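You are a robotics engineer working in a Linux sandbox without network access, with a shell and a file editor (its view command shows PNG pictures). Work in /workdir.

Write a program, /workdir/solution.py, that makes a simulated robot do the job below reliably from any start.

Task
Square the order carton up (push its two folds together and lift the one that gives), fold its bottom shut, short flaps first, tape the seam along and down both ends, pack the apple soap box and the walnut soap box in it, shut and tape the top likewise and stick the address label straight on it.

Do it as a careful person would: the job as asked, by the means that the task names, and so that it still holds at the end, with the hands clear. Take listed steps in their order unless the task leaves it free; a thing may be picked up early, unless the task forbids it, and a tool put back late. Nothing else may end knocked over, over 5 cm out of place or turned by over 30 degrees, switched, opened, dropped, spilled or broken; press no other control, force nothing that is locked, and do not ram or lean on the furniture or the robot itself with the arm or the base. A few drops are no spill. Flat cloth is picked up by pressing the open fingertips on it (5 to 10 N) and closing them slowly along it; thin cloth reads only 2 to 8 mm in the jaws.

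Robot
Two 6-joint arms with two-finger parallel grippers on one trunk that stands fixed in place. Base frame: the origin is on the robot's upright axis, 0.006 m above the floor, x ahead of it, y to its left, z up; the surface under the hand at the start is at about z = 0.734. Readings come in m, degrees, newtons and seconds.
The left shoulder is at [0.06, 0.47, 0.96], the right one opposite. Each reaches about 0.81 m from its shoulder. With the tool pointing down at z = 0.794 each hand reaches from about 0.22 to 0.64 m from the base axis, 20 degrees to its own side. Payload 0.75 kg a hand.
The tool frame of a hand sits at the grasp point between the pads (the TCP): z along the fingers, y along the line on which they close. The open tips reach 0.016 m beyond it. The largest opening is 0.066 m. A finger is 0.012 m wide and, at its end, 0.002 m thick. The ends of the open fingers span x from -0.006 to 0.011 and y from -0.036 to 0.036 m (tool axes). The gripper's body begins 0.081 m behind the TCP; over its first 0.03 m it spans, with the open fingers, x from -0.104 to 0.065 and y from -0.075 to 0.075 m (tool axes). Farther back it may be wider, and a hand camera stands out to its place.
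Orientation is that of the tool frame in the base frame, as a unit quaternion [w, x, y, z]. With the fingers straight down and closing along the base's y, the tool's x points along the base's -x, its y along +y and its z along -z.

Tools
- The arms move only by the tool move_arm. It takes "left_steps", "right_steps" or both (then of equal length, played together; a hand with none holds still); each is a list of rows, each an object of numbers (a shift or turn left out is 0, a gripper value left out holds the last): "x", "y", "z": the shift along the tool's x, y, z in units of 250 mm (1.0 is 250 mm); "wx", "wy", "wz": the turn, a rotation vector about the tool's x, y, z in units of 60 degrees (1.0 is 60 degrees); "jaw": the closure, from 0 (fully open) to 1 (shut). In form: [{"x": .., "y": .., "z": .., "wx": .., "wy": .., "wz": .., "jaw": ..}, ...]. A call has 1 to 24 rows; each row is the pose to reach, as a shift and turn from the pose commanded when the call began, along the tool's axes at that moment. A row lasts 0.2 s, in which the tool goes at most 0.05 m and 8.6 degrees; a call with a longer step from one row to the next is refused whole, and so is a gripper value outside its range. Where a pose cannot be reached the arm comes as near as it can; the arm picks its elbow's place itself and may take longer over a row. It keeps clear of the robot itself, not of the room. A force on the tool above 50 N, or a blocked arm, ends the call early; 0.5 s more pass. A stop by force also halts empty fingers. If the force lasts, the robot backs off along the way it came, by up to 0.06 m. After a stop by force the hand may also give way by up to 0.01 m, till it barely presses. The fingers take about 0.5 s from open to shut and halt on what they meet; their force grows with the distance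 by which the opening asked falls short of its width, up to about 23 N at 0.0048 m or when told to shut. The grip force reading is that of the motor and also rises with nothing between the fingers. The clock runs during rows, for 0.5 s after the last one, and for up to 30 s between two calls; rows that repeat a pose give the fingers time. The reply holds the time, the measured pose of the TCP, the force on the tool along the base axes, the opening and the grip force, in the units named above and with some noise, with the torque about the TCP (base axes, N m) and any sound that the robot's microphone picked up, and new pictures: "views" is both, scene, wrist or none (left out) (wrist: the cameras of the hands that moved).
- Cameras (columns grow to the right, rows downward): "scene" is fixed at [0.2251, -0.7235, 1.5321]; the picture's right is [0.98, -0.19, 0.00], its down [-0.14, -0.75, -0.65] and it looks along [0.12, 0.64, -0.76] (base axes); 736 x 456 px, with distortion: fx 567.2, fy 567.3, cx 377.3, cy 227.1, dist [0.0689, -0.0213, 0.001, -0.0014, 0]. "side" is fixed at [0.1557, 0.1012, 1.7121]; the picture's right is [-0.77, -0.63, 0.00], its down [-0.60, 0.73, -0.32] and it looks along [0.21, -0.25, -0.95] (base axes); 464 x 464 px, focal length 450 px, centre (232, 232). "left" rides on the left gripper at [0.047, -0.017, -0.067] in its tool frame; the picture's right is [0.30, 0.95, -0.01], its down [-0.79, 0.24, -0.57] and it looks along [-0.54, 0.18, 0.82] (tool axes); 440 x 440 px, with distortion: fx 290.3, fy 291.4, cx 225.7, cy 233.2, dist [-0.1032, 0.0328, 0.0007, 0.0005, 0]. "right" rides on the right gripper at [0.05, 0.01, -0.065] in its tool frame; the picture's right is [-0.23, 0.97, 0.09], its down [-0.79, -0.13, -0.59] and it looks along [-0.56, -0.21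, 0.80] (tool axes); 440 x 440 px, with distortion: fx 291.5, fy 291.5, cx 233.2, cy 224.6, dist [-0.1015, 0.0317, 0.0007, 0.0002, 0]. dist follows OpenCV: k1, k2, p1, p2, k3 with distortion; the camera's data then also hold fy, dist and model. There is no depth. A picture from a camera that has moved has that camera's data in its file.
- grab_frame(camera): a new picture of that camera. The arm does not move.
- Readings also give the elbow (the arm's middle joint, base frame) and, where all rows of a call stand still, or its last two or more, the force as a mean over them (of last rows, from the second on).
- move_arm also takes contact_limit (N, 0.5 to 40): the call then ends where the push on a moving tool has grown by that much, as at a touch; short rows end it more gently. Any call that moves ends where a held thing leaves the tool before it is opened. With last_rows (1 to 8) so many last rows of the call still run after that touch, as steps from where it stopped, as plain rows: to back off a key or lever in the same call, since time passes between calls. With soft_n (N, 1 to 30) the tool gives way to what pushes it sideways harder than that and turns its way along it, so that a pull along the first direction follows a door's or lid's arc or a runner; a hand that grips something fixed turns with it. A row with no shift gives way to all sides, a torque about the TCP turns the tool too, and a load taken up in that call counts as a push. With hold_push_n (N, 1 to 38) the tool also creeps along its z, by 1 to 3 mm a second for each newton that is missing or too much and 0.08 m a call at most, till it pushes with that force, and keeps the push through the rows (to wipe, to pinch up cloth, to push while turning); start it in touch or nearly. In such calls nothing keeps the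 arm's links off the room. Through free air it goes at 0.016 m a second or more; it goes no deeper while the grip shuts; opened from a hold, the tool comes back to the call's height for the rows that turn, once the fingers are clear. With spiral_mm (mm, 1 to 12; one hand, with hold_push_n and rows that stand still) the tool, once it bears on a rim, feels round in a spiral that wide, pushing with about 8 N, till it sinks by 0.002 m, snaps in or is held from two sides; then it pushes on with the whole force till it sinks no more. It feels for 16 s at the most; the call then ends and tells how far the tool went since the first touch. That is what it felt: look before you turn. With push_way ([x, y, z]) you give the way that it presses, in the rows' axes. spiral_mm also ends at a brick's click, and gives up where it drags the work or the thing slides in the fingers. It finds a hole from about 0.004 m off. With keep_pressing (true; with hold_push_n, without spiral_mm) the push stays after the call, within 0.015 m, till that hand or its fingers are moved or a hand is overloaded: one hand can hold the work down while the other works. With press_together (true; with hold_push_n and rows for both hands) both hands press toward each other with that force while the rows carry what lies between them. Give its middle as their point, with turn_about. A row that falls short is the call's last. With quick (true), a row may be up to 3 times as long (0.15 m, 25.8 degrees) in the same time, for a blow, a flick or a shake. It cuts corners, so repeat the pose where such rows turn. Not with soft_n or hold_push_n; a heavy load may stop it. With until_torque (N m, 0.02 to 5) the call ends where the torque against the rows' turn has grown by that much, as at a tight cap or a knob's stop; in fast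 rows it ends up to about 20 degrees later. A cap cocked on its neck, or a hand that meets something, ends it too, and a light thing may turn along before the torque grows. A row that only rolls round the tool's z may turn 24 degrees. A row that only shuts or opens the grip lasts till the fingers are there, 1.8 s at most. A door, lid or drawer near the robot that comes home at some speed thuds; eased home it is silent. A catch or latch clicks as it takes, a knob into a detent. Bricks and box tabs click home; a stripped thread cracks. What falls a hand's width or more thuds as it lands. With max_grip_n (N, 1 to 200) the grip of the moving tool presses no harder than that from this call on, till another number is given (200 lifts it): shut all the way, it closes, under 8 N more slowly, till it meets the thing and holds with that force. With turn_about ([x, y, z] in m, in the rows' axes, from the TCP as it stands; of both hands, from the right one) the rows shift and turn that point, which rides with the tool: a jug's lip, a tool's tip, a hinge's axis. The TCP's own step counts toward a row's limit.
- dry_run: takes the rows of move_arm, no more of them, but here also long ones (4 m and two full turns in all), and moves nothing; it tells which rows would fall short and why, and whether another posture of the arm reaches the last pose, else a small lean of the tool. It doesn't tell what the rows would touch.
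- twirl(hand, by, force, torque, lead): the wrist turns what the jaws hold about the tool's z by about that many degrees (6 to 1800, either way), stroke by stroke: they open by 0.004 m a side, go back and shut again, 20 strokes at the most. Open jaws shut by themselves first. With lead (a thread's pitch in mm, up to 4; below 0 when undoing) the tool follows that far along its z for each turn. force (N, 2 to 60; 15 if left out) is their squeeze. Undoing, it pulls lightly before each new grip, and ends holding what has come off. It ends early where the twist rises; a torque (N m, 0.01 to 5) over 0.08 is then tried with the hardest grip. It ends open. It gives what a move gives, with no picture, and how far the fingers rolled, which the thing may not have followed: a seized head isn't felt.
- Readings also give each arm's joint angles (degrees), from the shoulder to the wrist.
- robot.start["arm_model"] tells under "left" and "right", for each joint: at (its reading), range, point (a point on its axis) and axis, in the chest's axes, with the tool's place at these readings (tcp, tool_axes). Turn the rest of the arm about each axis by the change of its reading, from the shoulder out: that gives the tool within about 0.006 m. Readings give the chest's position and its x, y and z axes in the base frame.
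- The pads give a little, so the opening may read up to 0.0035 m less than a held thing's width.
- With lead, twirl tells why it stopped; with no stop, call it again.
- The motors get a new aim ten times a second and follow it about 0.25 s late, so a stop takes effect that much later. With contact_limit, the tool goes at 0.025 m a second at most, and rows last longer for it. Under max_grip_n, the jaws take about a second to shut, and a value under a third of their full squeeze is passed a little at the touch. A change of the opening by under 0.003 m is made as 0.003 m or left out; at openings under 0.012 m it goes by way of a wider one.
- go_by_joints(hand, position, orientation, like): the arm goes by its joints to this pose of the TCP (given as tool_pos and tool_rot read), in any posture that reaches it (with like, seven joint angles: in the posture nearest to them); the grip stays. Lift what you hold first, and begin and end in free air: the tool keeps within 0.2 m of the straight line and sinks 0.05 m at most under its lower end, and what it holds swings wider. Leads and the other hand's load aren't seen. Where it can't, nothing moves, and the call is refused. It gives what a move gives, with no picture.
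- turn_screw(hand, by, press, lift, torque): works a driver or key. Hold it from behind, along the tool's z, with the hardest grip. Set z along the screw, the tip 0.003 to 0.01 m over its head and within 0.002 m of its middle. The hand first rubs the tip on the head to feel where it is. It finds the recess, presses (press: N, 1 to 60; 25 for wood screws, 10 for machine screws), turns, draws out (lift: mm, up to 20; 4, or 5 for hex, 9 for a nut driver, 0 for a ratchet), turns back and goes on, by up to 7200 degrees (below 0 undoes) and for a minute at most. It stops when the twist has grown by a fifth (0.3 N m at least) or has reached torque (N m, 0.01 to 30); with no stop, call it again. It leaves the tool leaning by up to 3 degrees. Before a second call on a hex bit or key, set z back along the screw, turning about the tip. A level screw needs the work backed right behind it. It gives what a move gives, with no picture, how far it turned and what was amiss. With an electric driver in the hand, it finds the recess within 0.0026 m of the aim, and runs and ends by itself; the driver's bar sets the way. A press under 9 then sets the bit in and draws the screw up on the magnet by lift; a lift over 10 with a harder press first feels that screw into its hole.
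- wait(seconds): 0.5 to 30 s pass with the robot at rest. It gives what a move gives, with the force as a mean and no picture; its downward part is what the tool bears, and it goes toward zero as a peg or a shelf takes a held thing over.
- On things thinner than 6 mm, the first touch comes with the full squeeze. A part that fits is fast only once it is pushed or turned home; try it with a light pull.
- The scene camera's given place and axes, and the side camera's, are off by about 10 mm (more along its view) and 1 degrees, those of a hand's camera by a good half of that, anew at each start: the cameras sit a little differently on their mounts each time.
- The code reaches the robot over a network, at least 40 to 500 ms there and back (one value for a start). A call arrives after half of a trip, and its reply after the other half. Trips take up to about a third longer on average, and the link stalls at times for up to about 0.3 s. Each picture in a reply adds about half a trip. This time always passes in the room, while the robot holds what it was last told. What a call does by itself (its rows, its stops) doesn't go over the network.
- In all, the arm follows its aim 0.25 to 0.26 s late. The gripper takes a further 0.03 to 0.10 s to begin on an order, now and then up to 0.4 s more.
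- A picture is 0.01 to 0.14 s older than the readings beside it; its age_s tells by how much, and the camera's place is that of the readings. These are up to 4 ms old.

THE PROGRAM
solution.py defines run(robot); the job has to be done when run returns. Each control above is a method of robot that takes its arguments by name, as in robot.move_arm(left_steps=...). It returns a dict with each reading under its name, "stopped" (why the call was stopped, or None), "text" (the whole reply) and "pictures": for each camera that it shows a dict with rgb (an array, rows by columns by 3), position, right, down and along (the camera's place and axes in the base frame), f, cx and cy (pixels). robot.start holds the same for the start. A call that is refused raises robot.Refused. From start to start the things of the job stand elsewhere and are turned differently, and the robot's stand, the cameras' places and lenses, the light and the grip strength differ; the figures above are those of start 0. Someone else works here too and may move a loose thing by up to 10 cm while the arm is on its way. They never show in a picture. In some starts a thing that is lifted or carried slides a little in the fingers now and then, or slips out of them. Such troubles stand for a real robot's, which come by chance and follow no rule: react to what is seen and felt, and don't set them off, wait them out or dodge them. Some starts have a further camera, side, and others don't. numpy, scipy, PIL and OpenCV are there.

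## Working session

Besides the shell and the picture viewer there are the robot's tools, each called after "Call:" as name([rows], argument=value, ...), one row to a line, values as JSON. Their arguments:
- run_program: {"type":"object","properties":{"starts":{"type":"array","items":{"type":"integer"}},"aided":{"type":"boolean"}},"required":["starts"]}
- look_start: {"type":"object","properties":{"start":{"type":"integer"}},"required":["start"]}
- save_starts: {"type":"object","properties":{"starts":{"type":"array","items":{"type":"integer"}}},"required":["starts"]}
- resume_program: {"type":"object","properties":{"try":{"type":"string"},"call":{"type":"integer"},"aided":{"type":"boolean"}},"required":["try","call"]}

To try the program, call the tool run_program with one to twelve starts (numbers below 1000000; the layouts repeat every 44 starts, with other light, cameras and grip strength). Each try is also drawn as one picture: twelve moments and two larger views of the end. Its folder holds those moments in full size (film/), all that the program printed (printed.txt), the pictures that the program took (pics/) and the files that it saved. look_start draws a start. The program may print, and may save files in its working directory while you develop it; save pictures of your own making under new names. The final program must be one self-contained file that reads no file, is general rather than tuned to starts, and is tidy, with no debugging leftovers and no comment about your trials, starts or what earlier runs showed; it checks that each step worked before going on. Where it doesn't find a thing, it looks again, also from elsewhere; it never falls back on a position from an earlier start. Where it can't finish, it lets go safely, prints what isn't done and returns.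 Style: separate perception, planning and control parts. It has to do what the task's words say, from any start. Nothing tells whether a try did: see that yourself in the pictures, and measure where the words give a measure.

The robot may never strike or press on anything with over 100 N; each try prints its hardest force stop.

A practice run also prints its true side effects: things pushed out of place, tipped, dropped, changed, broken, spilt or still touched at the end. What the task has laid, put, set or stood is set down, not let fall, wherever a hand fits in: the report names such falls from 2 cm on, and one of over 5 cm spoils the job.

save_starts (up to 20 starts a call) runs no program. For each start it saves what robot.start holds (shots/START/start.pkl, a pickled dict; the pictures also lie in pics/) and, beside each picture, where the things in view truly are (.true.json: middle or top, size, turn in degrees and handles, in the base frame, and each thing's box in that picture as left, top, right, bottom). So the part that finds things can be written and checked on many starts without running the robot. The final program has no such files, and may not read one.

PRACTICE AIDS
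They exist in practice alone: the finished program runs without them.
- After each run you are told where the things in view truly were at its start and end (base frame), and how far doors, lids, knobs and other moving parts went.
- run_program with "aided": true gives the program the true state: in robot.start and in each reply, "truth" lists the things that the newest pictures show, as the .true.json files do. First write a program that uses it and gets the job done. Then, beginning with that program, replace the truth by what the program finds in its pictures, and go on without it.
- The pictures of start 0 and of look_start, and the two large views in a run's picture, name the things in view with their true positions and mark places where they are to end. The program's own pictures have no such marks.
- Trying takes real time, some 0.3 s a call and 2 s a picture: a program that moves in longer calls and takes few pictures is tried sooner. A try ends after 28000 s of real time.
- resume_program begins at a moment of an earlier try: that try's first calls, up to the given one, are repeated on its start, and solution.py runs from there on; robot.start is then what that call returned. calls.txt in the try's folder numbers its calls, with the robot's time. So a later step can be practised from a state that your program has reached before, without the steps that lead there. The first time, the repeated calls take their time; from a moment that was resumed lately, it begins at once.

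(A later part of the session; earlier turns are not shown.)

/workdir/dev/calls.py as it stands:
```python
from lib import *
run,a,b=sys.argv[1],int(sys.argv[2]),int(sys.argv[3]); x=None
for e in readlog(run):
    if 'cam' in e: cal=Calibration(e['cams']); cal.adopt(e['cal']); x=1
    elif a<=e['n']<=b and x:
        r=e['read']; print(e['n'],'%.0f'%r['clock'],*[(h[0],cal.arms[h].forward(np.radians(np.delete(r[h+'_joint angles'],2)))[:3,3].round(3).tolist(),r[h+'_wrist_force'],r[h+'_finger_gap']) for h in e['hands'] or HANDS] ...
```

```bash
cd /workdir && cat src/68_places.py; head -34 runs/100_start89/dbg.txt | cut -c1-260
```

```text
# ======================================================================================
# Planning: where things are to be
# ======================================================================================

LOOSE = ("gun", *Soap.tints)
WORK_AREA = Boxes.spanning((0.2, 0.54, -0.27, 0.15, 0, 0.19), (0.2, 0.48, -0.38, 0.23, 0, 0.04))


def room_from(thing, zones):
    return min(thing.solids().clearance(zone, 0.07).min() for zone in zones)


def squaring_places(planner, carton):
    """Places for the flat carton, the most promising first."""
    needs = Boxes.spanning((-0.2, -0.11, -0.08, 0.03, 0, 0.1), (0.26, 0.35, -0.04, 0.04, 0, 0.15), (-0.13, 0.26, -0.13, 0.13, 0, 0.15))
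    goals = [carton.changed(x=x, y=y, yaw=yaw) for x, y, yaw in product(np.arange(0.3, 0.5, 0.02), np.arange(-0.26, 0.05, 0.02), (-87, -78))]
    T, furniture = np.array([goal.T for goal in goals]), planner.furniture(["carton"])
    costs = sum(weight * (0.02 - needs[k:k + 1].at(T).clearance(furniture, 0.02)) for k, weight in enumerate((15, 40, 60)))
    costs += 25 * np.maximum(np.linalg.norm((T @ [-LENGTH / 2, 0, 0, 1])[:, :2] - Arm("left").shoulder[:2], axis=1) - 0.6, 0)
    costs += [3 * apart(goal, carton) + 200 * max(0.07 - planner.on_table(goal.walls()[:, :3, 3]), 0) for goal in goals]
    return [carton] + [goals[k] for k in np.argsort(costs)[:50]]


def can_stand_up(planner, carton, shift=0.0):
    """Can the carton be stood up when it lies squared, and so much farther to the left?"""
    lying = carton.moved(-shift * carton.T[:3, 0]).changed(corner=carton.corner if carton.corner > 60 else 85)
    goals = [Carton(lying.x, lying.y + far, lying.yaw + 180 + turn, lying.table) for far, turn in ((0, 0), (0.04, 5))]
    return bool(planner.best_on("carton", lying, goal=goals, **STANDING_UP))


def shoving_plan(planner, carton):
    """A motion that brings the lying carton to where it can be stood up, if there is one."""
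    for far in sorted(np.arange(-0.07, 0.22, 0.02), key=abs):
        if all(can_stand_up(planner, carton, far + off) for off in (-0.01, 0.01)):
            hand, spot = "right" if far > 0 else "left", (np.sign(far) * (LENGTH / 2 + 0.008), 0, 0.04)
            motion = planner.best_on("carton", carton, hand=[hand], spot=[spot], way=[-far * carton.T[:3, 0]], gap=[OPEN], **SHOVING)
            if motion:
                return motion
    return None


def nudging_plan(planner, feeder):
    """Where the feeder leaves no room for packing: a motion that pushes it back a little by its corner."""
    corner = (0.051, -0.041, 0.028)
    if room_from(Carton(0.32, -0.04, 95, feeder.table), [feeder.solids()]) < 0.008:
        way = 0.032 * level(feeder.place - apply(feeder.T, corner))
        return planner.best_on("feeder", feeder, hand=HANDS, spot=[corner], way=[way], gap=[0.022], **SHOVING)
    return None


def squaring_plan(planner, carton):
    """The motions that slide the flat carton to a good place, if need be, and square it up there. Where one slide
    doesn't do, it is just a slide toward such a place."""
    def slide(goal):
        return planner.best_on("carton", carton, goal=[goal], **SLIDING_FLAT)

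    def afterward(goal):
        """The cost of standing the carton up, which squaring will have drawn some centimetres to the right."""
        return next((cost for cost, shifts in ((0, (-0.06, -0.025)), (0.8, (-0.01, 0.01)), (1.5, (0.04, 0.06)), (3, (-0.07, -0.05)))
                     if all(can_stand_up(planner, goal, shift) for shift in shifts)), 6)

    plans, good = {}, []
    for goal in squaring_places(planner, carton):
        motions = [planner.best_on("carton", goal.moved(off * Y), **SQUARING) for off in (-0.004, 0.012)]
        if all(motions) and goal is not carton:
            good.append(goal)
            motions.insert(0, slide(goal))
        if all(motions):
            plans[motions[-2].cost + motions[-1].cost + 1.6 * (goal is not carton) + afterward(goal.moved(0 * X, -3))] = motions
        if len(good) == 16 or min(plans, default=np.inf) < (6.4, 8, 8, 11)[min(len(good), 3)]:
            break
    if plans:
        return plans[min(plans)]
    for part, goal in product((0.5, 0.25), good[:4]):
        motion = slide(carton.moved(part * (goal.place - carton.place), part * (goal.yaw - carton.yaw)))
        if motion:
            return [motion]
    raise Trouble("no place to square the carton up")


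def well_placed(planner, name, thing, zones, margin):
    """Is a loose thing clear of the zones and the work area, and can it be taken from there when it is needed?"""
    area = WORK_AREA.at(pose([thing.table * UP]))
    taking = dict(TAKING_GUN, lean=[42]) if name == "gun" else TAKING_SOAP
    return room_from(thing, (area, *zones)) > margin and bool(planner.keeping_clear(area[:1]).best_on(name, thing, margin, **taking))


def free_places(planner, name):
    """Places on the table for a loose thing, the nearest first."""
    thing, furniture = planner.things[name], planner.furniture([name])
    if name == "gun":
        places = [thing.moved(by, turn) for *by, turn in product(spread(0.12, 0.02), np.arange(-0.16, 0.03, 0.02), spread(30, 15))]
    else:
        places = [thing.changed(x=x, y=y, yaw=thing.yaw + turn)
                  for x, y, turn in product(np.arange(0.28, 0.58, 0.04), np.arange(0.07, 0.4, 0.04), spread(90, 45))]
    for place in sorted(places, key=partial(apart, thing)):
        if room_from(place, [furniture]) > 0.025 and planner.on_table(apply(place.T, place.hold)) > 0.055:
            yield place.changed(cost=2 * apart(thing, place))


def close_to(thing):
    places = [thing.moved(by, turn) for *by, turn in product(spread(0.015, 0.015), spread(0.015, 0.015), spread(10, 10))]
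    return [place.changed(cost=30 * apart(thing, place)) for place in places]


def moving_plan(planner, name, goals):
    """A motion that brings a loose thing to one of the goals, if there is one. The tape gun stays on the table."""
    thing, goals, skill = planner.things[name], list(goals), MOVING_GUN if name == "gun" else MOVING_SOAP
    for hand in skill["hand"]:
        grasps = planner.feasible(planner.options(name, thing, **dict(skill, hand=[hand], goal=[thing])), (name, *HANDS))
        for grasp in sorted(grasps, key=lambda grasp: grasp.cost)[:6]:
            choices = dict(only(grasp.choice), goal=goals, height=skill["height"] + [0.045, 0.09] * (name != "gun"))
            motion = planner.best_on(name, thing, make=moving, **choices)
            if motion:
                return motion
    return None


def tidying_plans(planner, zones):
    """Gives names of loose things that are not well placed, with motions, or None, that would help: first those that
    bring them to a good place, then those that bring, push or drag them to where the left hand can get at them."""
    def in_the_open(soap):
        return planner.best_on(name, soap, 0.012, goal=[soap], **MOVING_SOAP_PLAINLY)

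    def within_reach(soap):
        return planner.best_on(name, soap, 0.008, goal=[soap], **dict(MOVING_SOAP, hand=["left"]))

    astray = [name for name, thing in planner.things.items() if name in LOOSE and not well_placed(planner, name, thing, zones, 0.01)]
    soaps = {name: planner.things[name] for name in astray if name != "gun"}
    for margin, name in product((0.024, 0.014), sorted(astray, key=lambda name: -planner.things[name].y)):
        good = list(islice((place for place in free_places(planner, name) if well_placed(planner, name, place, zones, margin)), 48))
        yield name, moving_plan(planner, name, good[::1 + len(good) // 17])
    for name, soap in soaps.items():
        nearer = (place for place in free_places(planner, name) if (place.place - soap.place) @ heading(140) > 0.05)
        yield name, moving_plan(planner, name, islice(filter(in_the_open, nearer), 16))
    for handy, (skill, step), (name, soap) in product((in_the_open, within_reach), ((PUSHING, 90), (DRAGGING, 30)), soaps.items()):
        goals = (soap.moved(far * heading(soap.yaw + way)) for far in (0.03, 0.06, 0.1, 0.15) for way in range(0, 360, step))
        motions = (planner.best_on(name, soap, goal=[goal], **skill) for goal in goals if planner.on_table(goal.place) > 0.04)
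        if not handy(soap):
            yield name, next((motion for motion in motions if motion and handy(motion.choice["goal"])), None)


def flipped(carton):
    return Carton(carton.x, carton.y, carton.yaw, carton.table).changed(below=90.0, corner=180 - carton.corner)


def flipping_in_place(carton, **how):
    return handling(carton, goal=flipped(carton), **how)


class Station:
    """A place for the carton at which certain motions can be done. It lies round about x, y and the seam's azimuth."""

    def __init__(self, x, y, azimuth, *skills):
        self.usual, self.skills = np.array([x, y, azimuth]), skills

    def cost(self, planner, carton, skills=None):
        planner, total = planner.given(carton=carton), 0.0
        for skill in skills or self.skills:
            name = "feeder" if skill is TAKING_LABEL else "carton"
            motion = planner.best_on(name, planner.things[name], **skill)
            if not motion:
                return np.inf
            total += motion.cost
        return total

    def find(self, planner, carton, after, way):
        """The best place to which the carton can be brought this way, or else one part of the way to it; after is its
        shape from then on."""
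        offsets = np.array(list(product(spread(0.1, 0.025), spread(0.1, 0.025), spread(16, 8))))
        now, furniture = np.r_[carton.middle[:2, 3], azimuth(seam_of(carton)[1])], planner.furniture(["carton"])

        def goal(k, part=1.0):
            return after.changed(**dict(zip(("x", "y", "yaw"), now + part * (self.usual + offsets[k] - now))))

        @lru_cache(None)
        def roughly(k):
            there = goal(k)
            room, inside = there.solids().clearance(furniture, 0.05), planner.on_table(there.walls()[:, :3, 3])
            cost = np.linalg.norm(offsets[k] / (0.06, 0.04, 14)) + 30 * (0.05 - room) + 60 * max(0.025 - inside, 0)
            return np.inf if room < 0.012 or inside < -0.025 else cost

        @lru_cache(None)
        def closely(k):
            cost = roughly(k) + (roughly(k) < np.inf and 0.5 * self.cost(planner, goal(k)))
            os.environ.get("WHY") and D("  station", goal(k).place[:2], goal(k).yaw, cost, WHYST(self, planner, carton, goal(k), way))  #D
            return cost

        for part in (1.0, 0.6, 0.3, 0.0):
            places = (k for k in sorted(range(len(offsets)), key=roughly) if closely(k) < np.inf)
            costs = ((closely(k) + 0.5 * self.cost(planner, carton, [dict(way, goal=[goal(k, part)])]), k) for k in places)
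            found = list(islice((entry for entry in costs if entry[0] < np.inf), 3))
            if found:
                return goal(min(found)[1], part)
        raise Trouble("no place to work on the carton")


FOLDING_STATION = Station(0.39, -0.05, 112, FOLDING[SHORT])
TAPING_STATION = Station(0.42, -0.095, 138, dict(TAPING, held=[HeldGun(49)], first=[90], last=[28]), HOLDING_ASTRIDE, HOLDING_ASIDE)
SHUTTING_STATION = Station(*TAPING_STATION.usual, *TAPING_STATION.skills, *(FOLDING[flap,] for flap in LONG))
FLIPPING_STATION = Station(0.39, -0.055, 100, dict(LIFTING, make=flipping_in_place, turn=(180, -180)))
PACKING_STATION = Station(0.37, -0.02, 108, *(dict(PACKING, hand=["left"], slot=[slot]) for slot in (-1, 1)))
LABEL_STATION = Station(0.38, -0.13, 140, TAKING_LABEL, *(dict(LAYING_LABEL, grip=[label_grip(-50, roll)]) for roll in (1, -1)))
0 0s ===== 0 find the things
46 99s   see carton {'x': 0.385, 'y': -0.269, 'yaw': -81.4, 'table': 0.735} agr [(0.82, 246), (0.85, 210), (0.88, 240), (0.84, 219), (0.86, 245), (0.88, 217), (0.82, 202), (0.84, 285), (0.82, 301), (0.83, 174), (0.83, 162), (0.91, 176), (0.77, 200), (0.84, 204
58 130s   see leaflet {'x': 0.869, 'y': -0.344, 'yaw': -78.3, 'table': 0.735} agr [(0.56, 120), (0.36, 120), (0.0, 0), (0.0, 0), (0.0, 5)] res 0.61
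58 130s   see feeder {'x': 0.605, 'y': -0.009, 'yaw': -74.9, 'table': 0.735} agr [(0.77, 172), (0.76, 135), (0.65, 34), (0.68, 111), (0.0, 0)] res 0.94 err [-5.  2.  5.] 0.1
58 130s   see gun {'x': 0.514, 'y': -0.636, 'yaw': 30.0, 'table': 0.735} agr [(0.65, 68), (0.8, 157), (0.0, 0), (0.0, 0), (0.74, 152)] res 1.00 err [-3.  2.  5.] 1.0
58 130s   see apple {'x': 0.367, 'y': -0.015, 'yaw': -66.9, 'table': 0.735} agr [(0.69, 96), (0.79, 68), (0.67, 9), (0.79, 68), (0.0, 0)] res 0.74 err [-3.  2.  5.] 0.1
58 130s   see walnut {'x': 0.527, 'y': 0.148, 'yaw': -14.3, 'table': 0.735} agr [(0.64, 96), (0.61, 96), (0.5, 90), (0.71, 90), (0.0, 0)] res 0.78 err [-5.  1.  5.] -0.3
70 162s   see leaflet {'x': 0.867, 'y': -0.345, 'yaw': -76.5, 'table': 0.735} agr [(0.46, 120), (0.48, 120), (0.0, 0), (0.0, 0), (0.0, 4), (0.0, 0), (0.33, 18), (0.06, 2)] res 0.60
80 184s   see leaflet {'x': 0.868, 'y': -0.346, 'yaw': -76.5, 'table': 0.735} agr [(0.48, 120), (0.52, 120), (0.0, 0), (0.0, 0), (0.02, 4), (0.0, 0), (0.23, 18), (0.0, 1), (0.0, 0), (0.0, 0), (0.63, 8)] res 0.60
80 184s edge [1.    0.285 0.    0.   ]
80 184s CK 1
80 184s ===== 1 make room
80 184s plan [np.float64(2.510584480141568), np.float64(2.34927327457561)] [ 0.384 -0.251] -81.336
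80 184s move the walnut {'hand': 'left', 'side': 1, 'lean': 20, 'height': 0.008, 'tilt': 0, 'turn': 0, 'along': 0} 0.849
84 212s   see walnut {'x': 0.53, 'y': 0.148, 'yaw': -14.6, 'table': 0.734} agr [(0.59, 60), (0.49, 15), (0.65, 65)] res 0.51 err [-2.  1.  4.] -0.6
90 223s    l [0.556 0.229 0.761] err [ 1.  1. -2.] 0deg F [-7.8, 4.5, 0.4] gap 0.054
95 226s   see walnut {'x': 0.562, 'y': 0.233, 'yaw': 31.1, 'table': 0.734} agr [(0.57, 83), (0.47, 15), (0.72, 64)] res 0.39 err [-3.  2.  4.] 0.1
95 226s move the apple {'hand': 'left', 'side': -1, 'lean': 20, 'height': 0.008, 'tilt': 0, 'turn': 0, 'along': 0} 1.064
99 231s   see apple {'x': 0.368, 'y': -0.016, 'yaw': -67.0, 'table': 0.734} agr [(0.68, 88), (0.74, 15), (0.88, 63)] res 0.66 err [-2.  1.  4.] 0.0
105 244s    l [0.358 0.314 0.762] err [-0. -0. -0.] 0deg F [2.1, -1.0, 1.0] gap 0.054
110 247s   see apple {'x': 0.36, 'y': 0.309, 'yaw': -67.7, 'table': 0.734} agr [(0.59, 95), (0.6, 56), (0.38, 65)] res 0.63 err [-3.  0.  4.] -0.7
110 247s astray []
112 252s CK 2
112 252s ===== 2 square the carton up
112 252s square the carton up {'raised': 0.0, 'along': 0, 'lean': 45, 'swing': 0, 'roll': 1} 2.468
118 260s   see carton {'x': 0.383, 'y': -0.269, 'yaw': -81.1, 'table': 0.734} agr [(0.73, 120), (0.81, 192), (0.78, 35), (0.86, 45)] res 0.99 err [-5.  2.  4.] -0.1
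128 279s -- wider -0.011
128 279s    l [ 0.366 -0.142  0.747] err [ 2. -0.  1.] 0deg F [-6.1, 11.0, 10.3] gap 0.0
128 279s    r [ 0.41  -0.449  0.86 ] err [-3. 11.  0.] 2deg F [5.0, -0.7, -2.5] gap 0.066
130 279s   >>   ('order ca', [0.387, -0.263, 0.732], -81.0, 0)
137 291s   see carton {'x': 0.362, 'y': -0.286, 'yaw': -80.5, 'table': 0.734, 'corner': 2.8, 'flap0': -0.0, 'flap1': -0.1, 'flap2': -0.3, 'flap3': 0.0} agr [(0.09, 114), (0.11, 202), (0.0, 31), (0.05, 38)] res 0.75 err [ 9. 66.  4.] -11.5
137 291s   see carton {'x': 0.35, 'y': -0.348, 'yaw': -69.1, 'table': 0.734, 'corner': 1.6, 'flap0': 0.0, 'flap1': 0.0, 'flap2': -0.0, 'flap3': 0.8} agr [(0.74, 103), (0.84, 213), (0.52, 38), (0.88, 20)] res 0.98 err [-3.  4.  4.] -0.1
137 291s TROUBLE Trouble('no place to square the carton up') ['square', 'make_room', 'squaring_plan']
139 291s   >>   ('order ca', [0.353, -0.352, 0.732], -69.0, 0)
```

```bash
cd /workdir/dev && python calls.py 100_start89 118 137 | cut -c1-220; cat ../src/70_control.py
```

```text
119 262 ('l', [0.364, -0.143, 0.796], [3.3, -4.3, -1.4], 0.0) ('r', [0.42, -0.508, 0.817], [1.0, -0.1, 1.5], 0.0659) 
120 263 ('l', [0.364, -0.142, 0.794], [5.5, -8.3, -4.9], 0.0) ('r', [0.42, -0.511, 0.818], [-1.0, 1.0, -3.7], 0.0659) 
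121 264 ('l', [0.362, -0.142, 0.794], [7.2, -10.5, -5.1], 0.0) ('r', [0.421, -0.511, 0.819], [-0.8, 0.0, -3.3], 0.0659) 
122 265 ('l', [0.364, -0.144, 0.799], [2.8, -5.1, -4.4], 0.0) ('r', [0.422, -0.509, 0.82], [-3.6, 1.8, 2.0], 0.0659) 
123 267 ('l', [0.364, -0.143, 0.752], [-4.9, 6.7, 3.1], 0.0) ('r', [0.424, -0.51, 0.77], [1.9, -0.1, 2.3], 0.0659) 
124 268 ('l', [0.363, -0.143, 0.75], [-3.1, 3.9, 3.3], 0.0) ('r', [0.42, -0.509, 0.768], [1.8, -0.3, 2.1], 0.0659) 
125 269 ('l', [0.361, -0.142, 0.747], [1.6, -1.2, 3.0], 0.0) ('r', [0.419, -0.509, 0.767], [2.2, -0.8, 0.7], 0.0659) 
126 269 ('l', [0.365, -0.142, 0.749], [-4.9, 6.8, 3.4], 0.0) ('r', [0.421, -0.509, 0.768], [-4.0, 1.6, 0.2], 0.0659) 
127 275 ('l', [0.365, -0.143, 0.747], [-2.8, 10.8, 12.5], 0.0) ('r', [0.412, -0.45, 0.805], [5.3, -0.2, -4.3], 0.0659) 
128 279 ('l', [0.365, -0.143, 0.746], [-6.1, 11.0, 10.3], 0.0) ('r', [0.41, -0.448, 0.86], [5.0, -0.7, -2.5], 0.0659) 
131 284 ('l', [0.365, -0.143, 0.746], [-6.6, 16.6, 14.2], 0.0) ('r', [0.414, -0.445, 0.779], [-2.5, 0.7, 2.3], 0.0659) 
132 288 ('l', [0.365, -0.143, 0.746], [0.3, -2.5, 12.4], 0.0) ('r', [0.422, -0.51, 0.771], [-4.8, 1.8, 1.8], 0.0659) 
133 291 ('l', [0.362, -0.121, 0.797], [4.2, -7.3, -5.1], 0.0) ('r', [0.425, -0.53, 0.82], [-0.7, -0.2, -3.8], 0.0659) 


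# ======================================================================================
# Control
# ======================================================================================

ROW_NAMES, ROW_UNITS = ("x", "y", "z", "wx", "wy", "wz"), np.repeat([0.25, np.pi / 3], 3)


class Arms:
    """Moves the arms along planned paths, making up for the friction and softness of their joints."""

    def __init__(self, robot, models):
        self.robot, self.reading, self.models = robot, robot.start, models
        self.aim = {hand: self.read_pose(hand) for hand in HANDS}  # the pose last commanded
        self.goal = {hand: self.joints(hand) for hand in HANDS}  # the posture that it should bring about
        self.gap = dict.fromkeys(HANDS, OPEN)
        self.force = dict.fromkeys(HANDS, np.zeros(3))
        self.load = dict.fromkeys(HANDS, Boxes())  # what is carried, in the tool's frame, from its heavy middle to its working end
        self.weight = dict.fromkeys(HANDS, 0.0)
        self.sense = dict.fromkeys(HANDS, np.zeros(6))  # which way each joint last moved
        self.trim = dict.fromkeys(HANDS, np.zeros((2, 6)))  # the lag beyond the model's, for either sense
        self.heard = ""

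    def read_pose(self, hand):
        return pose(self.reading[hand + "_tool_pos"], Rotation.from_quat(np.roll(self.reading[hand + "_tool_rot"], -1)).as_matrix())

    def joints(self, hand):
        return np.radians(np.delete(self.reading[hand + "_joint angles"], 2))

    def opening(self, hand):
        return self.reading[hand + "_finger_gap"]

    def flipped(self, hand):
        """Is the wrist bent backward?"""
        return (self.goal[hand] + self.models[hand].offsets)[4] < 0

    def give(self, hand, q, force):
        """How far the joints give when the hand bears its load and pushes with this force."""
        if not len(self.load[hand].half):
            return self.models[hand].give(q, force)
        middle, end = self.load[hand].T[[0, -1], :3, 3]
        return self.models[hand].give(q, self.weight[hand] * UP, middle) + self.models[hand].give(q, force, end)

    def posture(self, hand):
        """The joint readings, less what the joints give unseen under load."""
        return self.joints(hand) - FLEX * self.give(hand, self.joints(hand), self.force[hand])

    def pose(self, hand):
        """Where the tool truly is."""
        return self.models[hand].forward(self.posture(hand))

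    def target(self, hand):
        """Where the tool is meant to be."""
        return self.models[hand].forward(self.goal[hand])

    def spread(self, dimensions=3):
        """How much farther apart the hands are than they are meant to be, in space or seen from above."""
        return np.subtract(*(np.linalg.norm((T("left") - T("right"))[:dimensions, 3]) for T in (self.pose, self.target)))

    def boxes(self, hand):
        return self.models[hand].boxes(self.joints(hand), self.opening(hand), load=self.load[hand])

    def free(self, hand):
        return not len(self.load[hand].half) and not self.force[hand].any()

    def astray(self, hand):
        """Is the arm far from the posture that is meant?"""
        return effort(self.pose(hand), self.target(hand), 0.09, 25) > 1 or self.joints(hand)[4] * self.goal[hand][4] < -0.02

    def restate(self, hand):
        """Command the aim outright, if the robot will have it, so that the rows that follow count from a known pose."""
        T, like = self.aim[hand], np.insert(np.degrees(self.goal[hand]), 2, 0)
        try:
            self.reading = self.robot.go_by_joints(hand=hand, position=T[:3, 3].tolist(), like=like.tolist(),
                                                   orientation=np.roll(Rotation.from_matrix(T[:3, :3]).as_quat(), 1).tolist())
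        except self.robot.Refused:
            return False
        return True

    def command(self, hand, q, force, sense):
        """The pose to command so that the arm takes the posture q while the fingertips push with the force."""
        model = self.models[hand]
        trim = (self.trim[hand] * (1 + np.outer([-1, 1], sense))).sum(0) / 2
        q = np.clip(q + (1 + FLEX) * self.give(hand, q, force) - model.lag(q, sense) - trim, *(LIMITS + [0.01, -0.01]).T)
        return Arm(hand).forward(np.maximum(q, [-9, -9, 0.36, -9, -9, -9]))

    def follow(self, tracks, **options):
        """Play a track of (posture, opening, force) for each of the given hands."""
        hands, rows = list(tracks), []
        last = [(self.aim[hand], self.goal[hand], self.sense[hand]) for hand in hands]
        for states in zip(*tracks.values()):
            senses = [np.clip(sense + (q - goal) / 0.003, -1, 1) for (q, _, _), (_, goal, sense) in zip(states, last)]
            aims = np.array([self.command(hand, q, force, sense) for hand, (q, _, force), sense in zip(hands, states, senses)])
            rows.append((aims, states, senses))
            last = [(aim, q, sense) for aim, (q, _, _), sense in zip(aims, states, senses)]
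        while rows:
            before = [np.array([self.aim[hand] for hand in hands])] + [row[0] for row in rows]
            rows = [(aims, *row[1:]) for start, row in zip(before, rows) for aims in steps(start, row[0], 0.049, 8.5)]
            rows = rows[self.send(hands, rows[:24], **options):]

    def send(self, hands, rows, **call):
        """One call of move_arm; gives how many of the rows were played."""
        for k, hand in enumerate(hands):
            moves = twist(inverse(self.aim[hand]) @ np.array([aims[k] for aims, _, _ in rows])) / ROW_UNITS
            call[hand + "_steps"] = [dict(zip(ROW_NAMES, move), jaw=float(np.clip(1 - states[k][1] / OPEN, 0, 1)))
                                     for move, (_, states, _) in zip(moves.tolist(), rows)]
        self.reading = self.robot.move_arm(**call)
        self.heard += str(self.reading.get("heard"))
        stopped, cut_short = self.reading["stopped"], re.search(r"(?:stopped in|the arm can:) row (\d+)", self.reading["text"])
        played = min(max(int(cut_short.group(1)), 1), len(rows)) if cut_short else len(rows)
        for hand, aim, state, sense in zip(hands, *rows[played - 1]):
            self.aim[hand], self.sense[hand] = self.read_pose(hand) if stopped else aim, sense
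            self.goal[hand], self.gap[hand], self.force[hand] = state
        if stopped:
            trouble = stopped if "left the tool" not in stopped or any(len(self.load[hand].half) for hand in hands) else None
        elif cut_short:  # where the wrist is straight, rows can get stuck, but the joints can go on
            D("! short", [self.goal[hand][4] for hand in hands])  #D
            passed = any(abs(self.goal[hand][4]) < 0.3 for hand in hands) and all(self.restate(hand) for hand in hands)
            trouble = None if passed else "a pose is out of reach"
        else:
            trouble = "an arm is not where it should be" if any(self.astray(hand) for hand in hands) else None
        if trouble:
            for hand in hands:
                self.aim[hand], self.goal[hand], self.force[hand] = self.read_pose(hand), self.joints(hand), np.zeros(3)
            raise Trouble(trouble)
        return played - bool(stopped)

    def travel(self, hand, path, gap, speed=1.0):
        """Go along a path in joint space, starting and ending softly."""
        T = Arm(hand).forward(path)
        work = np.maximum(effort(T[:-1], T[1:], 0.044, 7.7), np.degrees(abs(np.diff(path, axis=0))).max(1) / 12) / speed
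        count = int(work.sum()) + 3
        pace = np.minimum(np.minimum(np.arange(count) + 1, count - np.arange(count)), 3)
        marks = np.cumsum(pace) / pace.sum() * work.sum()
        rows = np.transpose([np.interp(marks, np.r_[0, np.cumsum(work)], joint) for joint in path.T])
        self.trim[hand] = self.trim[hand] * (count < 5)
        self.follow({hand: [(q, gap if 2 * k >= count - 3 else self.gap[hand], np.zeros(3)) for k, q in enumerate(rows)]})

    def play(self, motion, *phases, back=False):
        """Play a motion, or some phases of it, from where the hands are."""
        tracks = {hand: [] for hand in motion.hands}
        T, force, gap = (np.array([now(hand) for hand in motion.hands]) for now in (self.target, self.force.get, self.gap.get))
        for key in motion.keys[::-1 if back else 1]:
            if key.phase in phases or not phases:
                way = steps(T, key.T, key.step, key.turn, key.rows)
                for part, poses in zip(np.arange(1, len(way) + 1) / len(way), way):
                    for hand, at, push, opening in zip(motion.hands, poses, force + part * (key.force - force), gap + part * (key.gap - gap)):
                        q = self.models[hand].backward(at, self.flipped(hand))
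                        if headroom(q) < -3:
                            raise Trouble(f"the {hand} arm doesn't reach")
                        tracks[hand].append((q, opening, push))
                T, force, gap = key.T, key.force, key.gap
        self.follow(tracks)

    def here(self, hands, **how):
        """A motion that begins where the hands are."""
        hands = (hands,) if isinstance(hands, str) else hands
        return Motion(hands, *([now(hand) for hand in hands] for now in (self.target, self.gap.get)), force=[self.force[hand] for hand in hands], **how)

    def true_up(self, hands, tolerance=0.0012):
        """In free air: correct the command till the joints read as they should."""
        for _ in range(3):
            astray = [hand for hand in hands if effort(self.pose(hand), self.target(hand), tolerance, 1) > 1]
            for hand in astray:
                off, sense = np.clip(self.posture(hand) - self.goal[hand], -0.07, 0.07), self.sense[hand]
                self.trim[hand] = self.trim[hand] + off * np.clip(1 + 0.6 * np.outer([-1, 1], sense), 0, 1)
                self.sense[hand] = np.where(abs(off) > 0.002, -np.sign(off), sense)
            if astray:
                self.follow({hand: [(self.goal[hand], self.gap[hand], self.force[hand])] for hand in astray})

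    def catch_up(self, hands):
        """Aim as much farther on as the table's drag has held the hands back."""
        wanted = np.array([self.target(hand) for hand in hands])
        for _ in range(2):
            self.play(self.here(hands).by((wanted - [self.pose(hand) for hand in hands])[:, :3, 3] * [1, 1, 0], step=0.008))

    def start(self, motion):
        """From close by, come exactly to where a motion begins."""
        self.play(Motion(motion.hands, motion.keys[0].T, motion.keys[0].gap))
        self.true_up(motion.hands)

    def grip(self, hand, force=200):
        self.follow({hand: [(self.goal[hand], 0.0, self.force[hand])] * 6}, max_grip_n=force)

    def carry(self, hand, load, weight):
        self.load[hand], self.weight[hand] = load, weight

    def release(self, hand, gap=OPEN):
        self.load[hand] = Boxes()
        self.follow({hand: [(self.goal[hand], gap, self.force[hand])] * 3}, max_grip_n=200)

    def wait(self, seconds):
        self.reading = self.robot.wait(seconds=seconds)
```

```bash
cd /workdir && cat src/80_job.py; cut -c1-240 runs/100_start108/dbg.txt | head -40
```

```text
# ======================================================================================
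# The job
# ======================================================================================

TABLE_GUESS = 0.737
SEARCHES = {  # where on the table to search: the thing at the middle of that area, its half size, turns and step
    "carton": (LyingCarton(0.39, -0.13, -90, TABLE_GUESS), (0.22, 0.3), (42, 3.5), 0.012),
    "leaflet": (Leaflet(0.75, -0.15, -90, TABLE_GUESS), (0.2, 0.4), (40, 4), 0.012),
    "feeder": (Feeder(0.5, 0.15, -90, TABLE_GUESS), (0.27, 0.4), (64, 8), 0.009),
    "gun": (Gun(0.46, -0.55, 10, TABLE_GUESS), (0.22, 0.22), (77, 7), 0.009),
    **{name: (Soap(0.45, 0.1, 0, TABLE_GUESS).changed(tint=tint), (0.3, 0.45), (84, 12), 0.007) for name, tint in Soap.tints.items()}}


class Worker:
    """Looking and reaching, as all steps of the job use them."""

    def __init__(self, robot):
        self.robot, self.things, self.views = robot, {}, []
        self.carried = {}  # for a hand: the name of a thing, how it lay, and the hand's pose on it
        self.calibration = Calibration(robot.start["pictures"])
        self.fixed = [name for name in self.calibration.cameras if name not in HANDS]
        self.arms = Arms(robot, self.calibration.arms)
        self.planner = Planner(self.arms, self.things)
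        self.mounts = {hand: inverse(self.arms.read_pose(hand)) @ self.view(hand, robot.start).given for hand in HANDS}

    def view(self, camera, reply=None, margin=0.008):
        picture = (reply or self.robot.grab_frame(camera=camera))["pictures"][camera]
        joints, gaps = ({hand: read(hand) for hand in HANDS} for read in (self.arms.joints, self.arms.opening))
        return self.calibration.prepare(View(camera, picture, joints, gaps), margin)

    def look(self, *hands, margin=0.008):
        return [self.view(camera, margin=margin) for camera in (*self.fixed, *hands)]

    def go(self, hand, q, gap=None):
        gap = self.arms.gap[hand] if gap is None else gap
        if abs(q - self.arms.goal[hand]).max() > 0.002 or gap != self.arms.gap[hand]:
            path = self.planner.route(hand, q, max(gap, self.arms.gap[hand]))
            self.arms.travel(hand, path, gap, 0.6 if len(self.arms.load[hand].half) else 1.0)

    def approach(self, motion):
        """Bring the hands to where a motion begins, the one whose place is free first."""
        moves = list(zip(motion.hands, (q[0] for q in motion.q), motion.keys[0].gap))
        moves.sort(key=lambda move: -self.arms.models[move[0]].boxes(*move[1:]).clearance(self.arms.boxes(OTHER[move[0]])))
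        for move in moves:
            self.go(*move)

    def park(self, *hands):
        for hand in hands:
            q = np.radians([-25 if hand == "right" else 0, -62, 150, 0, 55, 0])
            if abs(q - self.arms.goal[hand]).max() > 0.01:
                self.go(hand, q)
                self.arms.restate(hand)

    def look_at(self, hand, target, distances=(0.25, 0.4), slant=0.4, way=-UP):
        poses = self.planner.viewpoints(hand, self.mounts[hand], target, distances, slant, 250, way)
        self.approach(self.planner.choose("look there", poses, margin=0.03))
        return self.view(hand)

    def search(self, name, views):
        thing, half, turns, step = SEARCHES[name]
        table = self.things["carton"].table if self.things else TABLE_GUESS
        return locate(turned(thing.changed(table=table), *turns), views, half, step, 5)

    def showing(self, name, views):
        """The views, less the parts in which other things stand in front of this one."""
        others = sum((thing.solids() for other, thing in self.things.items() if other != name), Boxes())
        return [view.past(others, self.things[name].solids().corners().mean((0, 1))) for view in views]

    def track(self, name, *hands, **expected):
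        """Find a thing where it is expected, else round about, else from other places. Gives it as it is now."""
        thing = self.things[name] = self.things[name].changed(**expected)
        self.views = self.look(*hands)
        for wide in (0, 1, 1, 2, 2):
            views = self.showing(name, self.views)
            found = follow(thing, views, wide)
            CMP(name, found, views)  #D
            if convincing(found, views):
                self.things[name] = found
                return found
            if wide:
                free = [hand for hand in HANDS if self.arms.free(hand)]
                if not free:
                    break
                hand = min(free, key=lambda hand: np.linalg.norm(Arm(hand).shoulder - thing.place) - 0.2 * (hand in hands))
                self.park(*set(free) - {hand})
                close = self.look_at(hand, thing.solids().corners().mean((0, 1)), (0.3, 0.45))
                self.park(hand)
                self.views = [close] + self.look()
        raise Trouble(f"the {name} is not to be seen")

    def track_after(self, name, motion, **expected):
        """Find a thing where a motion should have left it."""
        T = motion.keys[-1].work.T[0] @ inverse(motion.keys[0].work.T[0]) @ self.things[name].T
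        return self.track(name, *motion.hands, x=T[0, 3], y=T[1, 3], yaw=azimuth(T[:3, 0]), **expected)

    def notice_changes(self):
        """Has a loose thing gone from its place to another one that the last views show?"""
        moved = False
        for name in {*LOOSE, "feeder"} & set(self.things):
            thing, views = self.things[name], self.showing(name, self.views)
            if not convincing(thing, views):
                found = follow(thing, views, 1)
                if convincing(found, views) and apart(found, thing) > 0.012 and agreement(found, views)[0] > 0.6:
                    D("moved!", name); CMP(name, found, views)  #D
                    self.things[name], moved = found, True
        return moved

    def reach(self, purpose, name, make, **choices):
        """Choose a motion on a thing and go to its start. Look again from there, and start anew if anything has moved."""
        for _ in range(4):
            before = self.things[name]
            motion = self.planner.choose(purpose, self.planner.options(name, before, make, **choices), [name])
            D(purpose, {k: v for k, v in motion.choice.items() if np.isscalar(v) or k == 'styles'}, motion.cost)  #D
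            self.approach(motion)
            if apart(before, self.track(name, *filter(self.arms.free, motion.hands))) < 0.01 and not self.notice_changes():
                self.approach(motion)  # a hand may have gone to look
                motion = next(alternatives(make, self.things[name], **only(motion.choice)))
                self.arms.start(motion)
                return motion
        raise Trouble(f"the {name} doesn't stay where it is")

    def holds(self, hand, thing):
        return abs(self.arms.opening(hand) + 0.001 - thing.breadth) < 0.006

    def take_hold(self, hand, name):
        self.arms.grip(hand, self.things[name].squeeze)
        if not self.holds(hand, self.things[name]):
            raise Trouble(f"the {name} is not between the fingers")

    def take(self, name, **skill):
        motion = self.reach(f"take the {name}", name, **skill)
        hand, thing = motion.hands[0], self.things[name]
        self.arms.play(motion, 0)
        self.arms.true_up([hand])
        self.take_hold(hand, name)
        self.carried[hand] = name, self.things.pop(name), motion.grip
        self.arms.carry(hand, thing.solids().at(inverse(thing.T @ motion.grip)), thing.weight)
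        self.arms.play(motion, 1)

    def put_back(self, hand):
        """Lay what the hand carries where it lay, or else find where it has fallen."""
        name, thing, grip = self.carried[hand]
        if self.holds(hand, thing):
            motion = self.planner.choose(f"put the {name} back", alternatives(laying, thing=close_to(thing), hand=[hand], grip=[grip]), margin=0)
            self.approach(motion)
            self.arms.true_up([hand])
            self.arms.play(motion, 0)
            self.things[name] = motion.choice["thing"]
        else:
            motion, below = None, self.arms.pose(hand) @ inverse(grip)
            self.things[name] = thing.changed(x=below[0, 3], y=below[1, 3], yaw=azimuth(below[:3, 0]))
        del self.carried[hand]
        self.arms.release(hand, thing.gap)
        if motion:
            self.arms.play(motion, 1)

    def withdraw(self):
        """Stop pushing, let go of what is not being carried, and draw the hands back from whatever they touch."""
        with suppress(Trouble):  # a stop ends the push as well
            self.arms.play(self.arms.here(HANDS).to(force=0, rows=4))
        for hand in HANDS:
            if self.arms.free(hand) and self.arms.opening(hand) > self.arms.gap[hand] + 0.003:
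                self.arms.release(hand, min(self.arms.opening(hand) + 0.02, OPEN))
            if self.arms.boxes(hand).clearance(self.planner.obstacles([hand])) < 0.015:
                self.arms.play(self.planner.retreat(hand))

    def let_go(self):
        """From whatever the hands were doing, put down what they carry and bring them clear."""
        self.withdraw()
        self.park(*set(HANDS) - set(self.carried))
        for hand in list(self.carried):
            self.put_back(hand)
            self.park(hand)

    def calibration_views(self, hand, carton, count=7):
        """Pictures of the flat carton from postures that differ as much as they can."""
        postures = np.zeros((0, 6))
        for farthest, slant in ((0.45, 0.6), (0.55, 0.8), (0.62, 0.9), (0.7, 0.9)):
            if len(postures) < 30:
                poses = self.planner.viewpoints(hand, self.mounts[hand], carton.middle[:3, 3], (farthest - 0.17, farthest), slant, 400)
                q = np.reshape([motion.q[0][0] for motion in self.planner.feasible(poses, margin=0.05)], (-1, 6))
                postures = np.vstack([postures, q[(headroom(q) > 10) & (abs(q[:, 3]) < 1.7) & (abs(q[:, 4]) > 0.25)]])
        chosen = [postures[0]]
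        for _ in range(count):
            chosen.append(postures[np.linalg.norm((postures[:, None] - chosen) * [2, 2, 2, 1, 1.5, 0.6], axis=2).min(1).argmax()])
        views = []
        for q in sorted(chosen[1:], key=lambda q: q[5]):
            self.go(hand, q)
            views.append(self.view(hand, margin=0.025))
        self.park(hand)
        return views

    def calibrate(self):
        """Find the errors of the arms' and cameras' readings, and the table's height, from the flat carton."""
        self.things.clear()
        first = self.search("carton", [self.view(self.fixed[0], self.robot.start, 0.025)])
        self.things.update(carton=first, unexplored=Unexplored(0, 0, 0, TABLE_GUESS))
        for hand in HANDS:
            self.arms.restate(hand)
        self.park(*HANDS)
        for enough in (0.72, 0.62, 0.5):
            views = self.look(margin=0.025)
            finds = [refine(first, views[:1])] + [self.search("carton", [view]) for view in views]
            carton = max(finds, key=lambda find: max(evidence(find, [view]) for view in views) * resemblance(find, views))
            for hand in HANDS:
                views += self.calibration_views(hand, carton)
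            carton = self.calibration.begin(carton, views, self.mounts)
            CMP("carton", carton, views)  #D
            if all(agreement(carton, [view for view in views if view.name == hand])[0] > enough for hand in HANDS):
                self.things["carton"] = carton
                return views
            self.calibration.adopt(0 * self.calibration.x)
            first = carton
        raise Trouble("the flat carton is not to be found")

    def survey(self):
        """Find all the things and the table's edge, and refine the calibration on them."""
        earlier = self.calibrate()
        views, missing, table = self.look(), list(SEARCHES)[1:], self.things["carton"].table
        for scatter in (0, 0.1, 0.1):
            for hand, spots in (("left", ((0.42, 0.28), (0.42, 0.05))), ("right", ((0.46, -0.53),))):
                spots = self.planner.random.uniform(-scatter, scatter, 2) + spots
                views += [self.look_at(hand, np.array([x, y, table]), (0.4, 0.48), 0.25) for x, y in spots]
                self.park(hand)
            for name in list(missing):
                thing = self.search(name, views)
                CMP(name, thing, views)  #D
                if convincing(thing, views):
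                    self.things[name] = thing
                    missing.remove(name)
            if not missing:
                break
        if set(missing) - {"leaflet"}:
            raise Trouble("not to be found: " + ", ".join(missing))
        del self.things["unexplored"]
        things = self.calibration.improve(list(self.things.values()), earlier + views, (3, 2, 1.5, 1))
        self.things.update(zip(list(self.things), things))
        self.planner.table_edge = table_edge(things, earlier + views)
        D("edge", self.planner.table_edge[:2, [0, 3]].ravel())  #D
0 0s ===== 0 find the things
44 93s   see carton {'x': 0.27, 'y': -0.208, 'yaw': -90.3, 'table': 0.741} agr [(0.81, 258), (0.97, 146), (0.77, 115), (0.94, 61), (0.79, 153), (0.92, 143), (0.85, 151), (0.85, 161), (0.83, 228), (0.8, 165), (0.62, 148), (0.96, 68), (0.74, 
56 125s   see leaflet {'x': 0.693, 'y': -0.345, 'yaw': -97.1, 'table': 0.741} agr [(0.45, 96), (0.74, 92), (0.0, 0), (0.67, 16), (0.85, 33)] res 0.63
56 125s   see feeder {'x': 0.55, 'y': 0.069, 'yaw': -111.6, 'table': 0.741} agr [(0.47, 190), (0.66, 167), (0.77, 103), (0.71, 64), (0.0, 0)] res 1.00 err [ 0. -1. -1.] -0.6
56 125s   see gun {'x': 0.378, 'y': -0.554, 'yaw': -24.9, 'table': 0.741} agr [(0.49, 173), (0.76, 180), (0.0, 0), (0.0, 0), (0.63, 132)] res 0.76 err [-1. -1. -1.] 0.1
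56 125s   see apple {'x': 0.341, 'y': 0.048, 'yaw': -88.2, 'table': 0.741} agr [(0.64, 96), (0.79, 74), (0.68, 62), (0.89, 52), (0.0, 0)] res 0.49 err [ 2.  0. -1.] -0.2
56 125s   see walnut {'x': 0.266, 'y': 0.155, 'yaw': -78.5, 'table': 0.741} agr [(0.56, 80), (0.84, 68), (0.66, 96), (0.53, 51), (0.0, 0)] res 0.72 err [ 2.  1. -1.] -0.5
56 125s edge [ 0.998  0.16  -0.07   0.   ]
56 125s CK 1
56 125s ===== 1 make room
56 125s plan [np.float64(1.4278947137717435), np.float64(2.264184244521153), np.float64(2.674513957663217)] [ 0.36  -0.143] -87.0
56 125s move the walnut {'hand': 'left', 'side': -1, 'lean': -25, 'height': 0.008, 'tilt': -10, 'turn': 0, 'along': 0} 2.155
60 144s   see walnut {'x': 0.264, 'y': 0.153, 'yaw': -78.5, 'table': 0.74} agr [(0.82, 46), (0.87, 15), (0.96, 52)] res 0.64 err [ 0. -1. -2.] -0.5
68 156s    l [0.326 0.304 0.768] err [ 2. -0.  0.] 0deg F [0.3, -1.3, 6.4] gap 0.056
73 159s   see walnut {'x': 0.323, 'y': 0.31, 'yaw': -78.1, 'table': 0.74} agr [(0.57, 29), (0.71, 22), (0.96, 52)] res 0.77 err [ 1. -1. -2.] -0.1
73 159s move the apple {'hand': 'left', 'side': -1, 'lean': 0, 'height': 0.008, 'tilt': 0, 'turn': 0, 'along': 0} 1.073
77 164s   see apple {'x': 0.34, 'y': 0.047, 'yaw': -88.3, 'table': 0.74} agr [(0.66, 76), (0.88, 6), (0.95, 52)] res 0.51 err [ 1. -1. -2.] -0.3
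86 178s    l [0.48  0.351 0.77 ] err [-0.  1.  0.] 0deg F [-7.8, 2.1, 7.6] gap 0.054
91 181s   see apple {'x': 0.479, 'y': 0.352, 'yaw': -87.9, 'table': 0.74} agr [(0.86, 9), (0.64, 41), (0.95, 52)] res 0.70 err [ 0. -1. -2.] 0.1
93 187s move the gun {'hand': 'right', 'side': -1, 'lean': 0, 'tilt': 0, 'height': 0.002} 0.469
97 189s   see gun {'x': 0.379, 'y': -0.553, 'yaw': -25.3, 'table': 0.74} agr [(0.61, 164), (0.74, 100), (0.77, 88)] res 0.98 err [ 0.  0. -2.] -0.3
104 200s    r [ 0.385 -0.609  0.772] err [ 1. -1. -1.] 1deg F [-3.9, 2.5, 2.1] gap 0.022
109 204s   see gun {'x': 0.438, 'y': -0.614, 'yaw': -24.7, 'table': 0.74} agr [(0.57, 160), (0.66, 98), (0.83, 90)] res 1.00 err [ 1. -0. -2.] -0.7
109 204s astray []
111 208s move the carton {'styles': {'left': (16, 0, -1), 'right': (16, 0, 1)}, 'along': 0} 1.428
119 222s   see carton {'x': 0.272, 'y': -0.208, 'yaw': -90.2, 'table': 0.74} agr [(0.73, 207), (0.78, 62), (0.57, 67), (0.44, 55)] res 0.90 err [ 6. -1. -2.] -0.2
124 228s ! short [np.float64(1.0146199852043327), np.float64(-0.5768758142583257)]
124 228s TROUBLE Trouble('a pose is out of reach') ['make_room', 'shift', 'play', 'follow', 'send']
126 228s   >>   ('order ca', [0.266, -0.207, 0.744], -90.0, 0)
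135 246s   see carton {'x': 0.268, 'y': -0.208, 'yaw': -90.1, 'table': 0.74} agr [(0.83, 258), (0.97, 144)] res 0.97 err [ 2. -1. -2.] -0.1
137 246s   see apple {'x': 0.479, 'y': 0.353, 'yaw': -87.5, 'table': 0.74} agr [(0.99, 19), (0.73, 82)] res 0.71 err [-0. -0. -2.] 0.5
139 246s   see gun {'x': 0.435, 'y': -0.615, 'yaw': -23.8, 'table': 0.74} agr [(0.7, 173), (0.78, 177)] res 1.00 err [-2. -1. -2.] 0.2
141 246s   see walnut {'x': 0.321, 'y': 0.31, 'yaw': -78.1, 'table': 0.74} agr [(0.77, 80), (0.8, 74)] res 0.69 err [-1. -1. -2.] -0.1
143 246s   see feeder {'x': 0.55, 'y': 0.07, 'yaw': -111.3, 'table': 0.74} agr [(0.75, 190), (0.78, 167)] res 1.00 err [-0. -0. -2.] -0.3
143 246s astray []
143 246s CK 1r1
143 246s plan [np.float64(1.4289821893774468), np.float64(2.248210741915468), np.float64(2.658581090559651)] [ 0.36  -0.143] -87.0
143 246s astray []
143 246s move the carton {'styles': {'left': (16, 0, -1), 'right': (16, 0, 1)}, 'along': 0} 1.429
151 270s   see carton {'x': 0.274, 'y': -0.208, 'yaw': -90.9, 'table': 0.74, 'flap1': 5.0, 'flap3': 0.0, 'flap0': 5.0, 'flap2': 0.0} agr [(0.65, 210), (0.63, 64), (0.39, 73), (0.28, 54)] res 0.90 err [ 8. -1. -2.] -0.9
```

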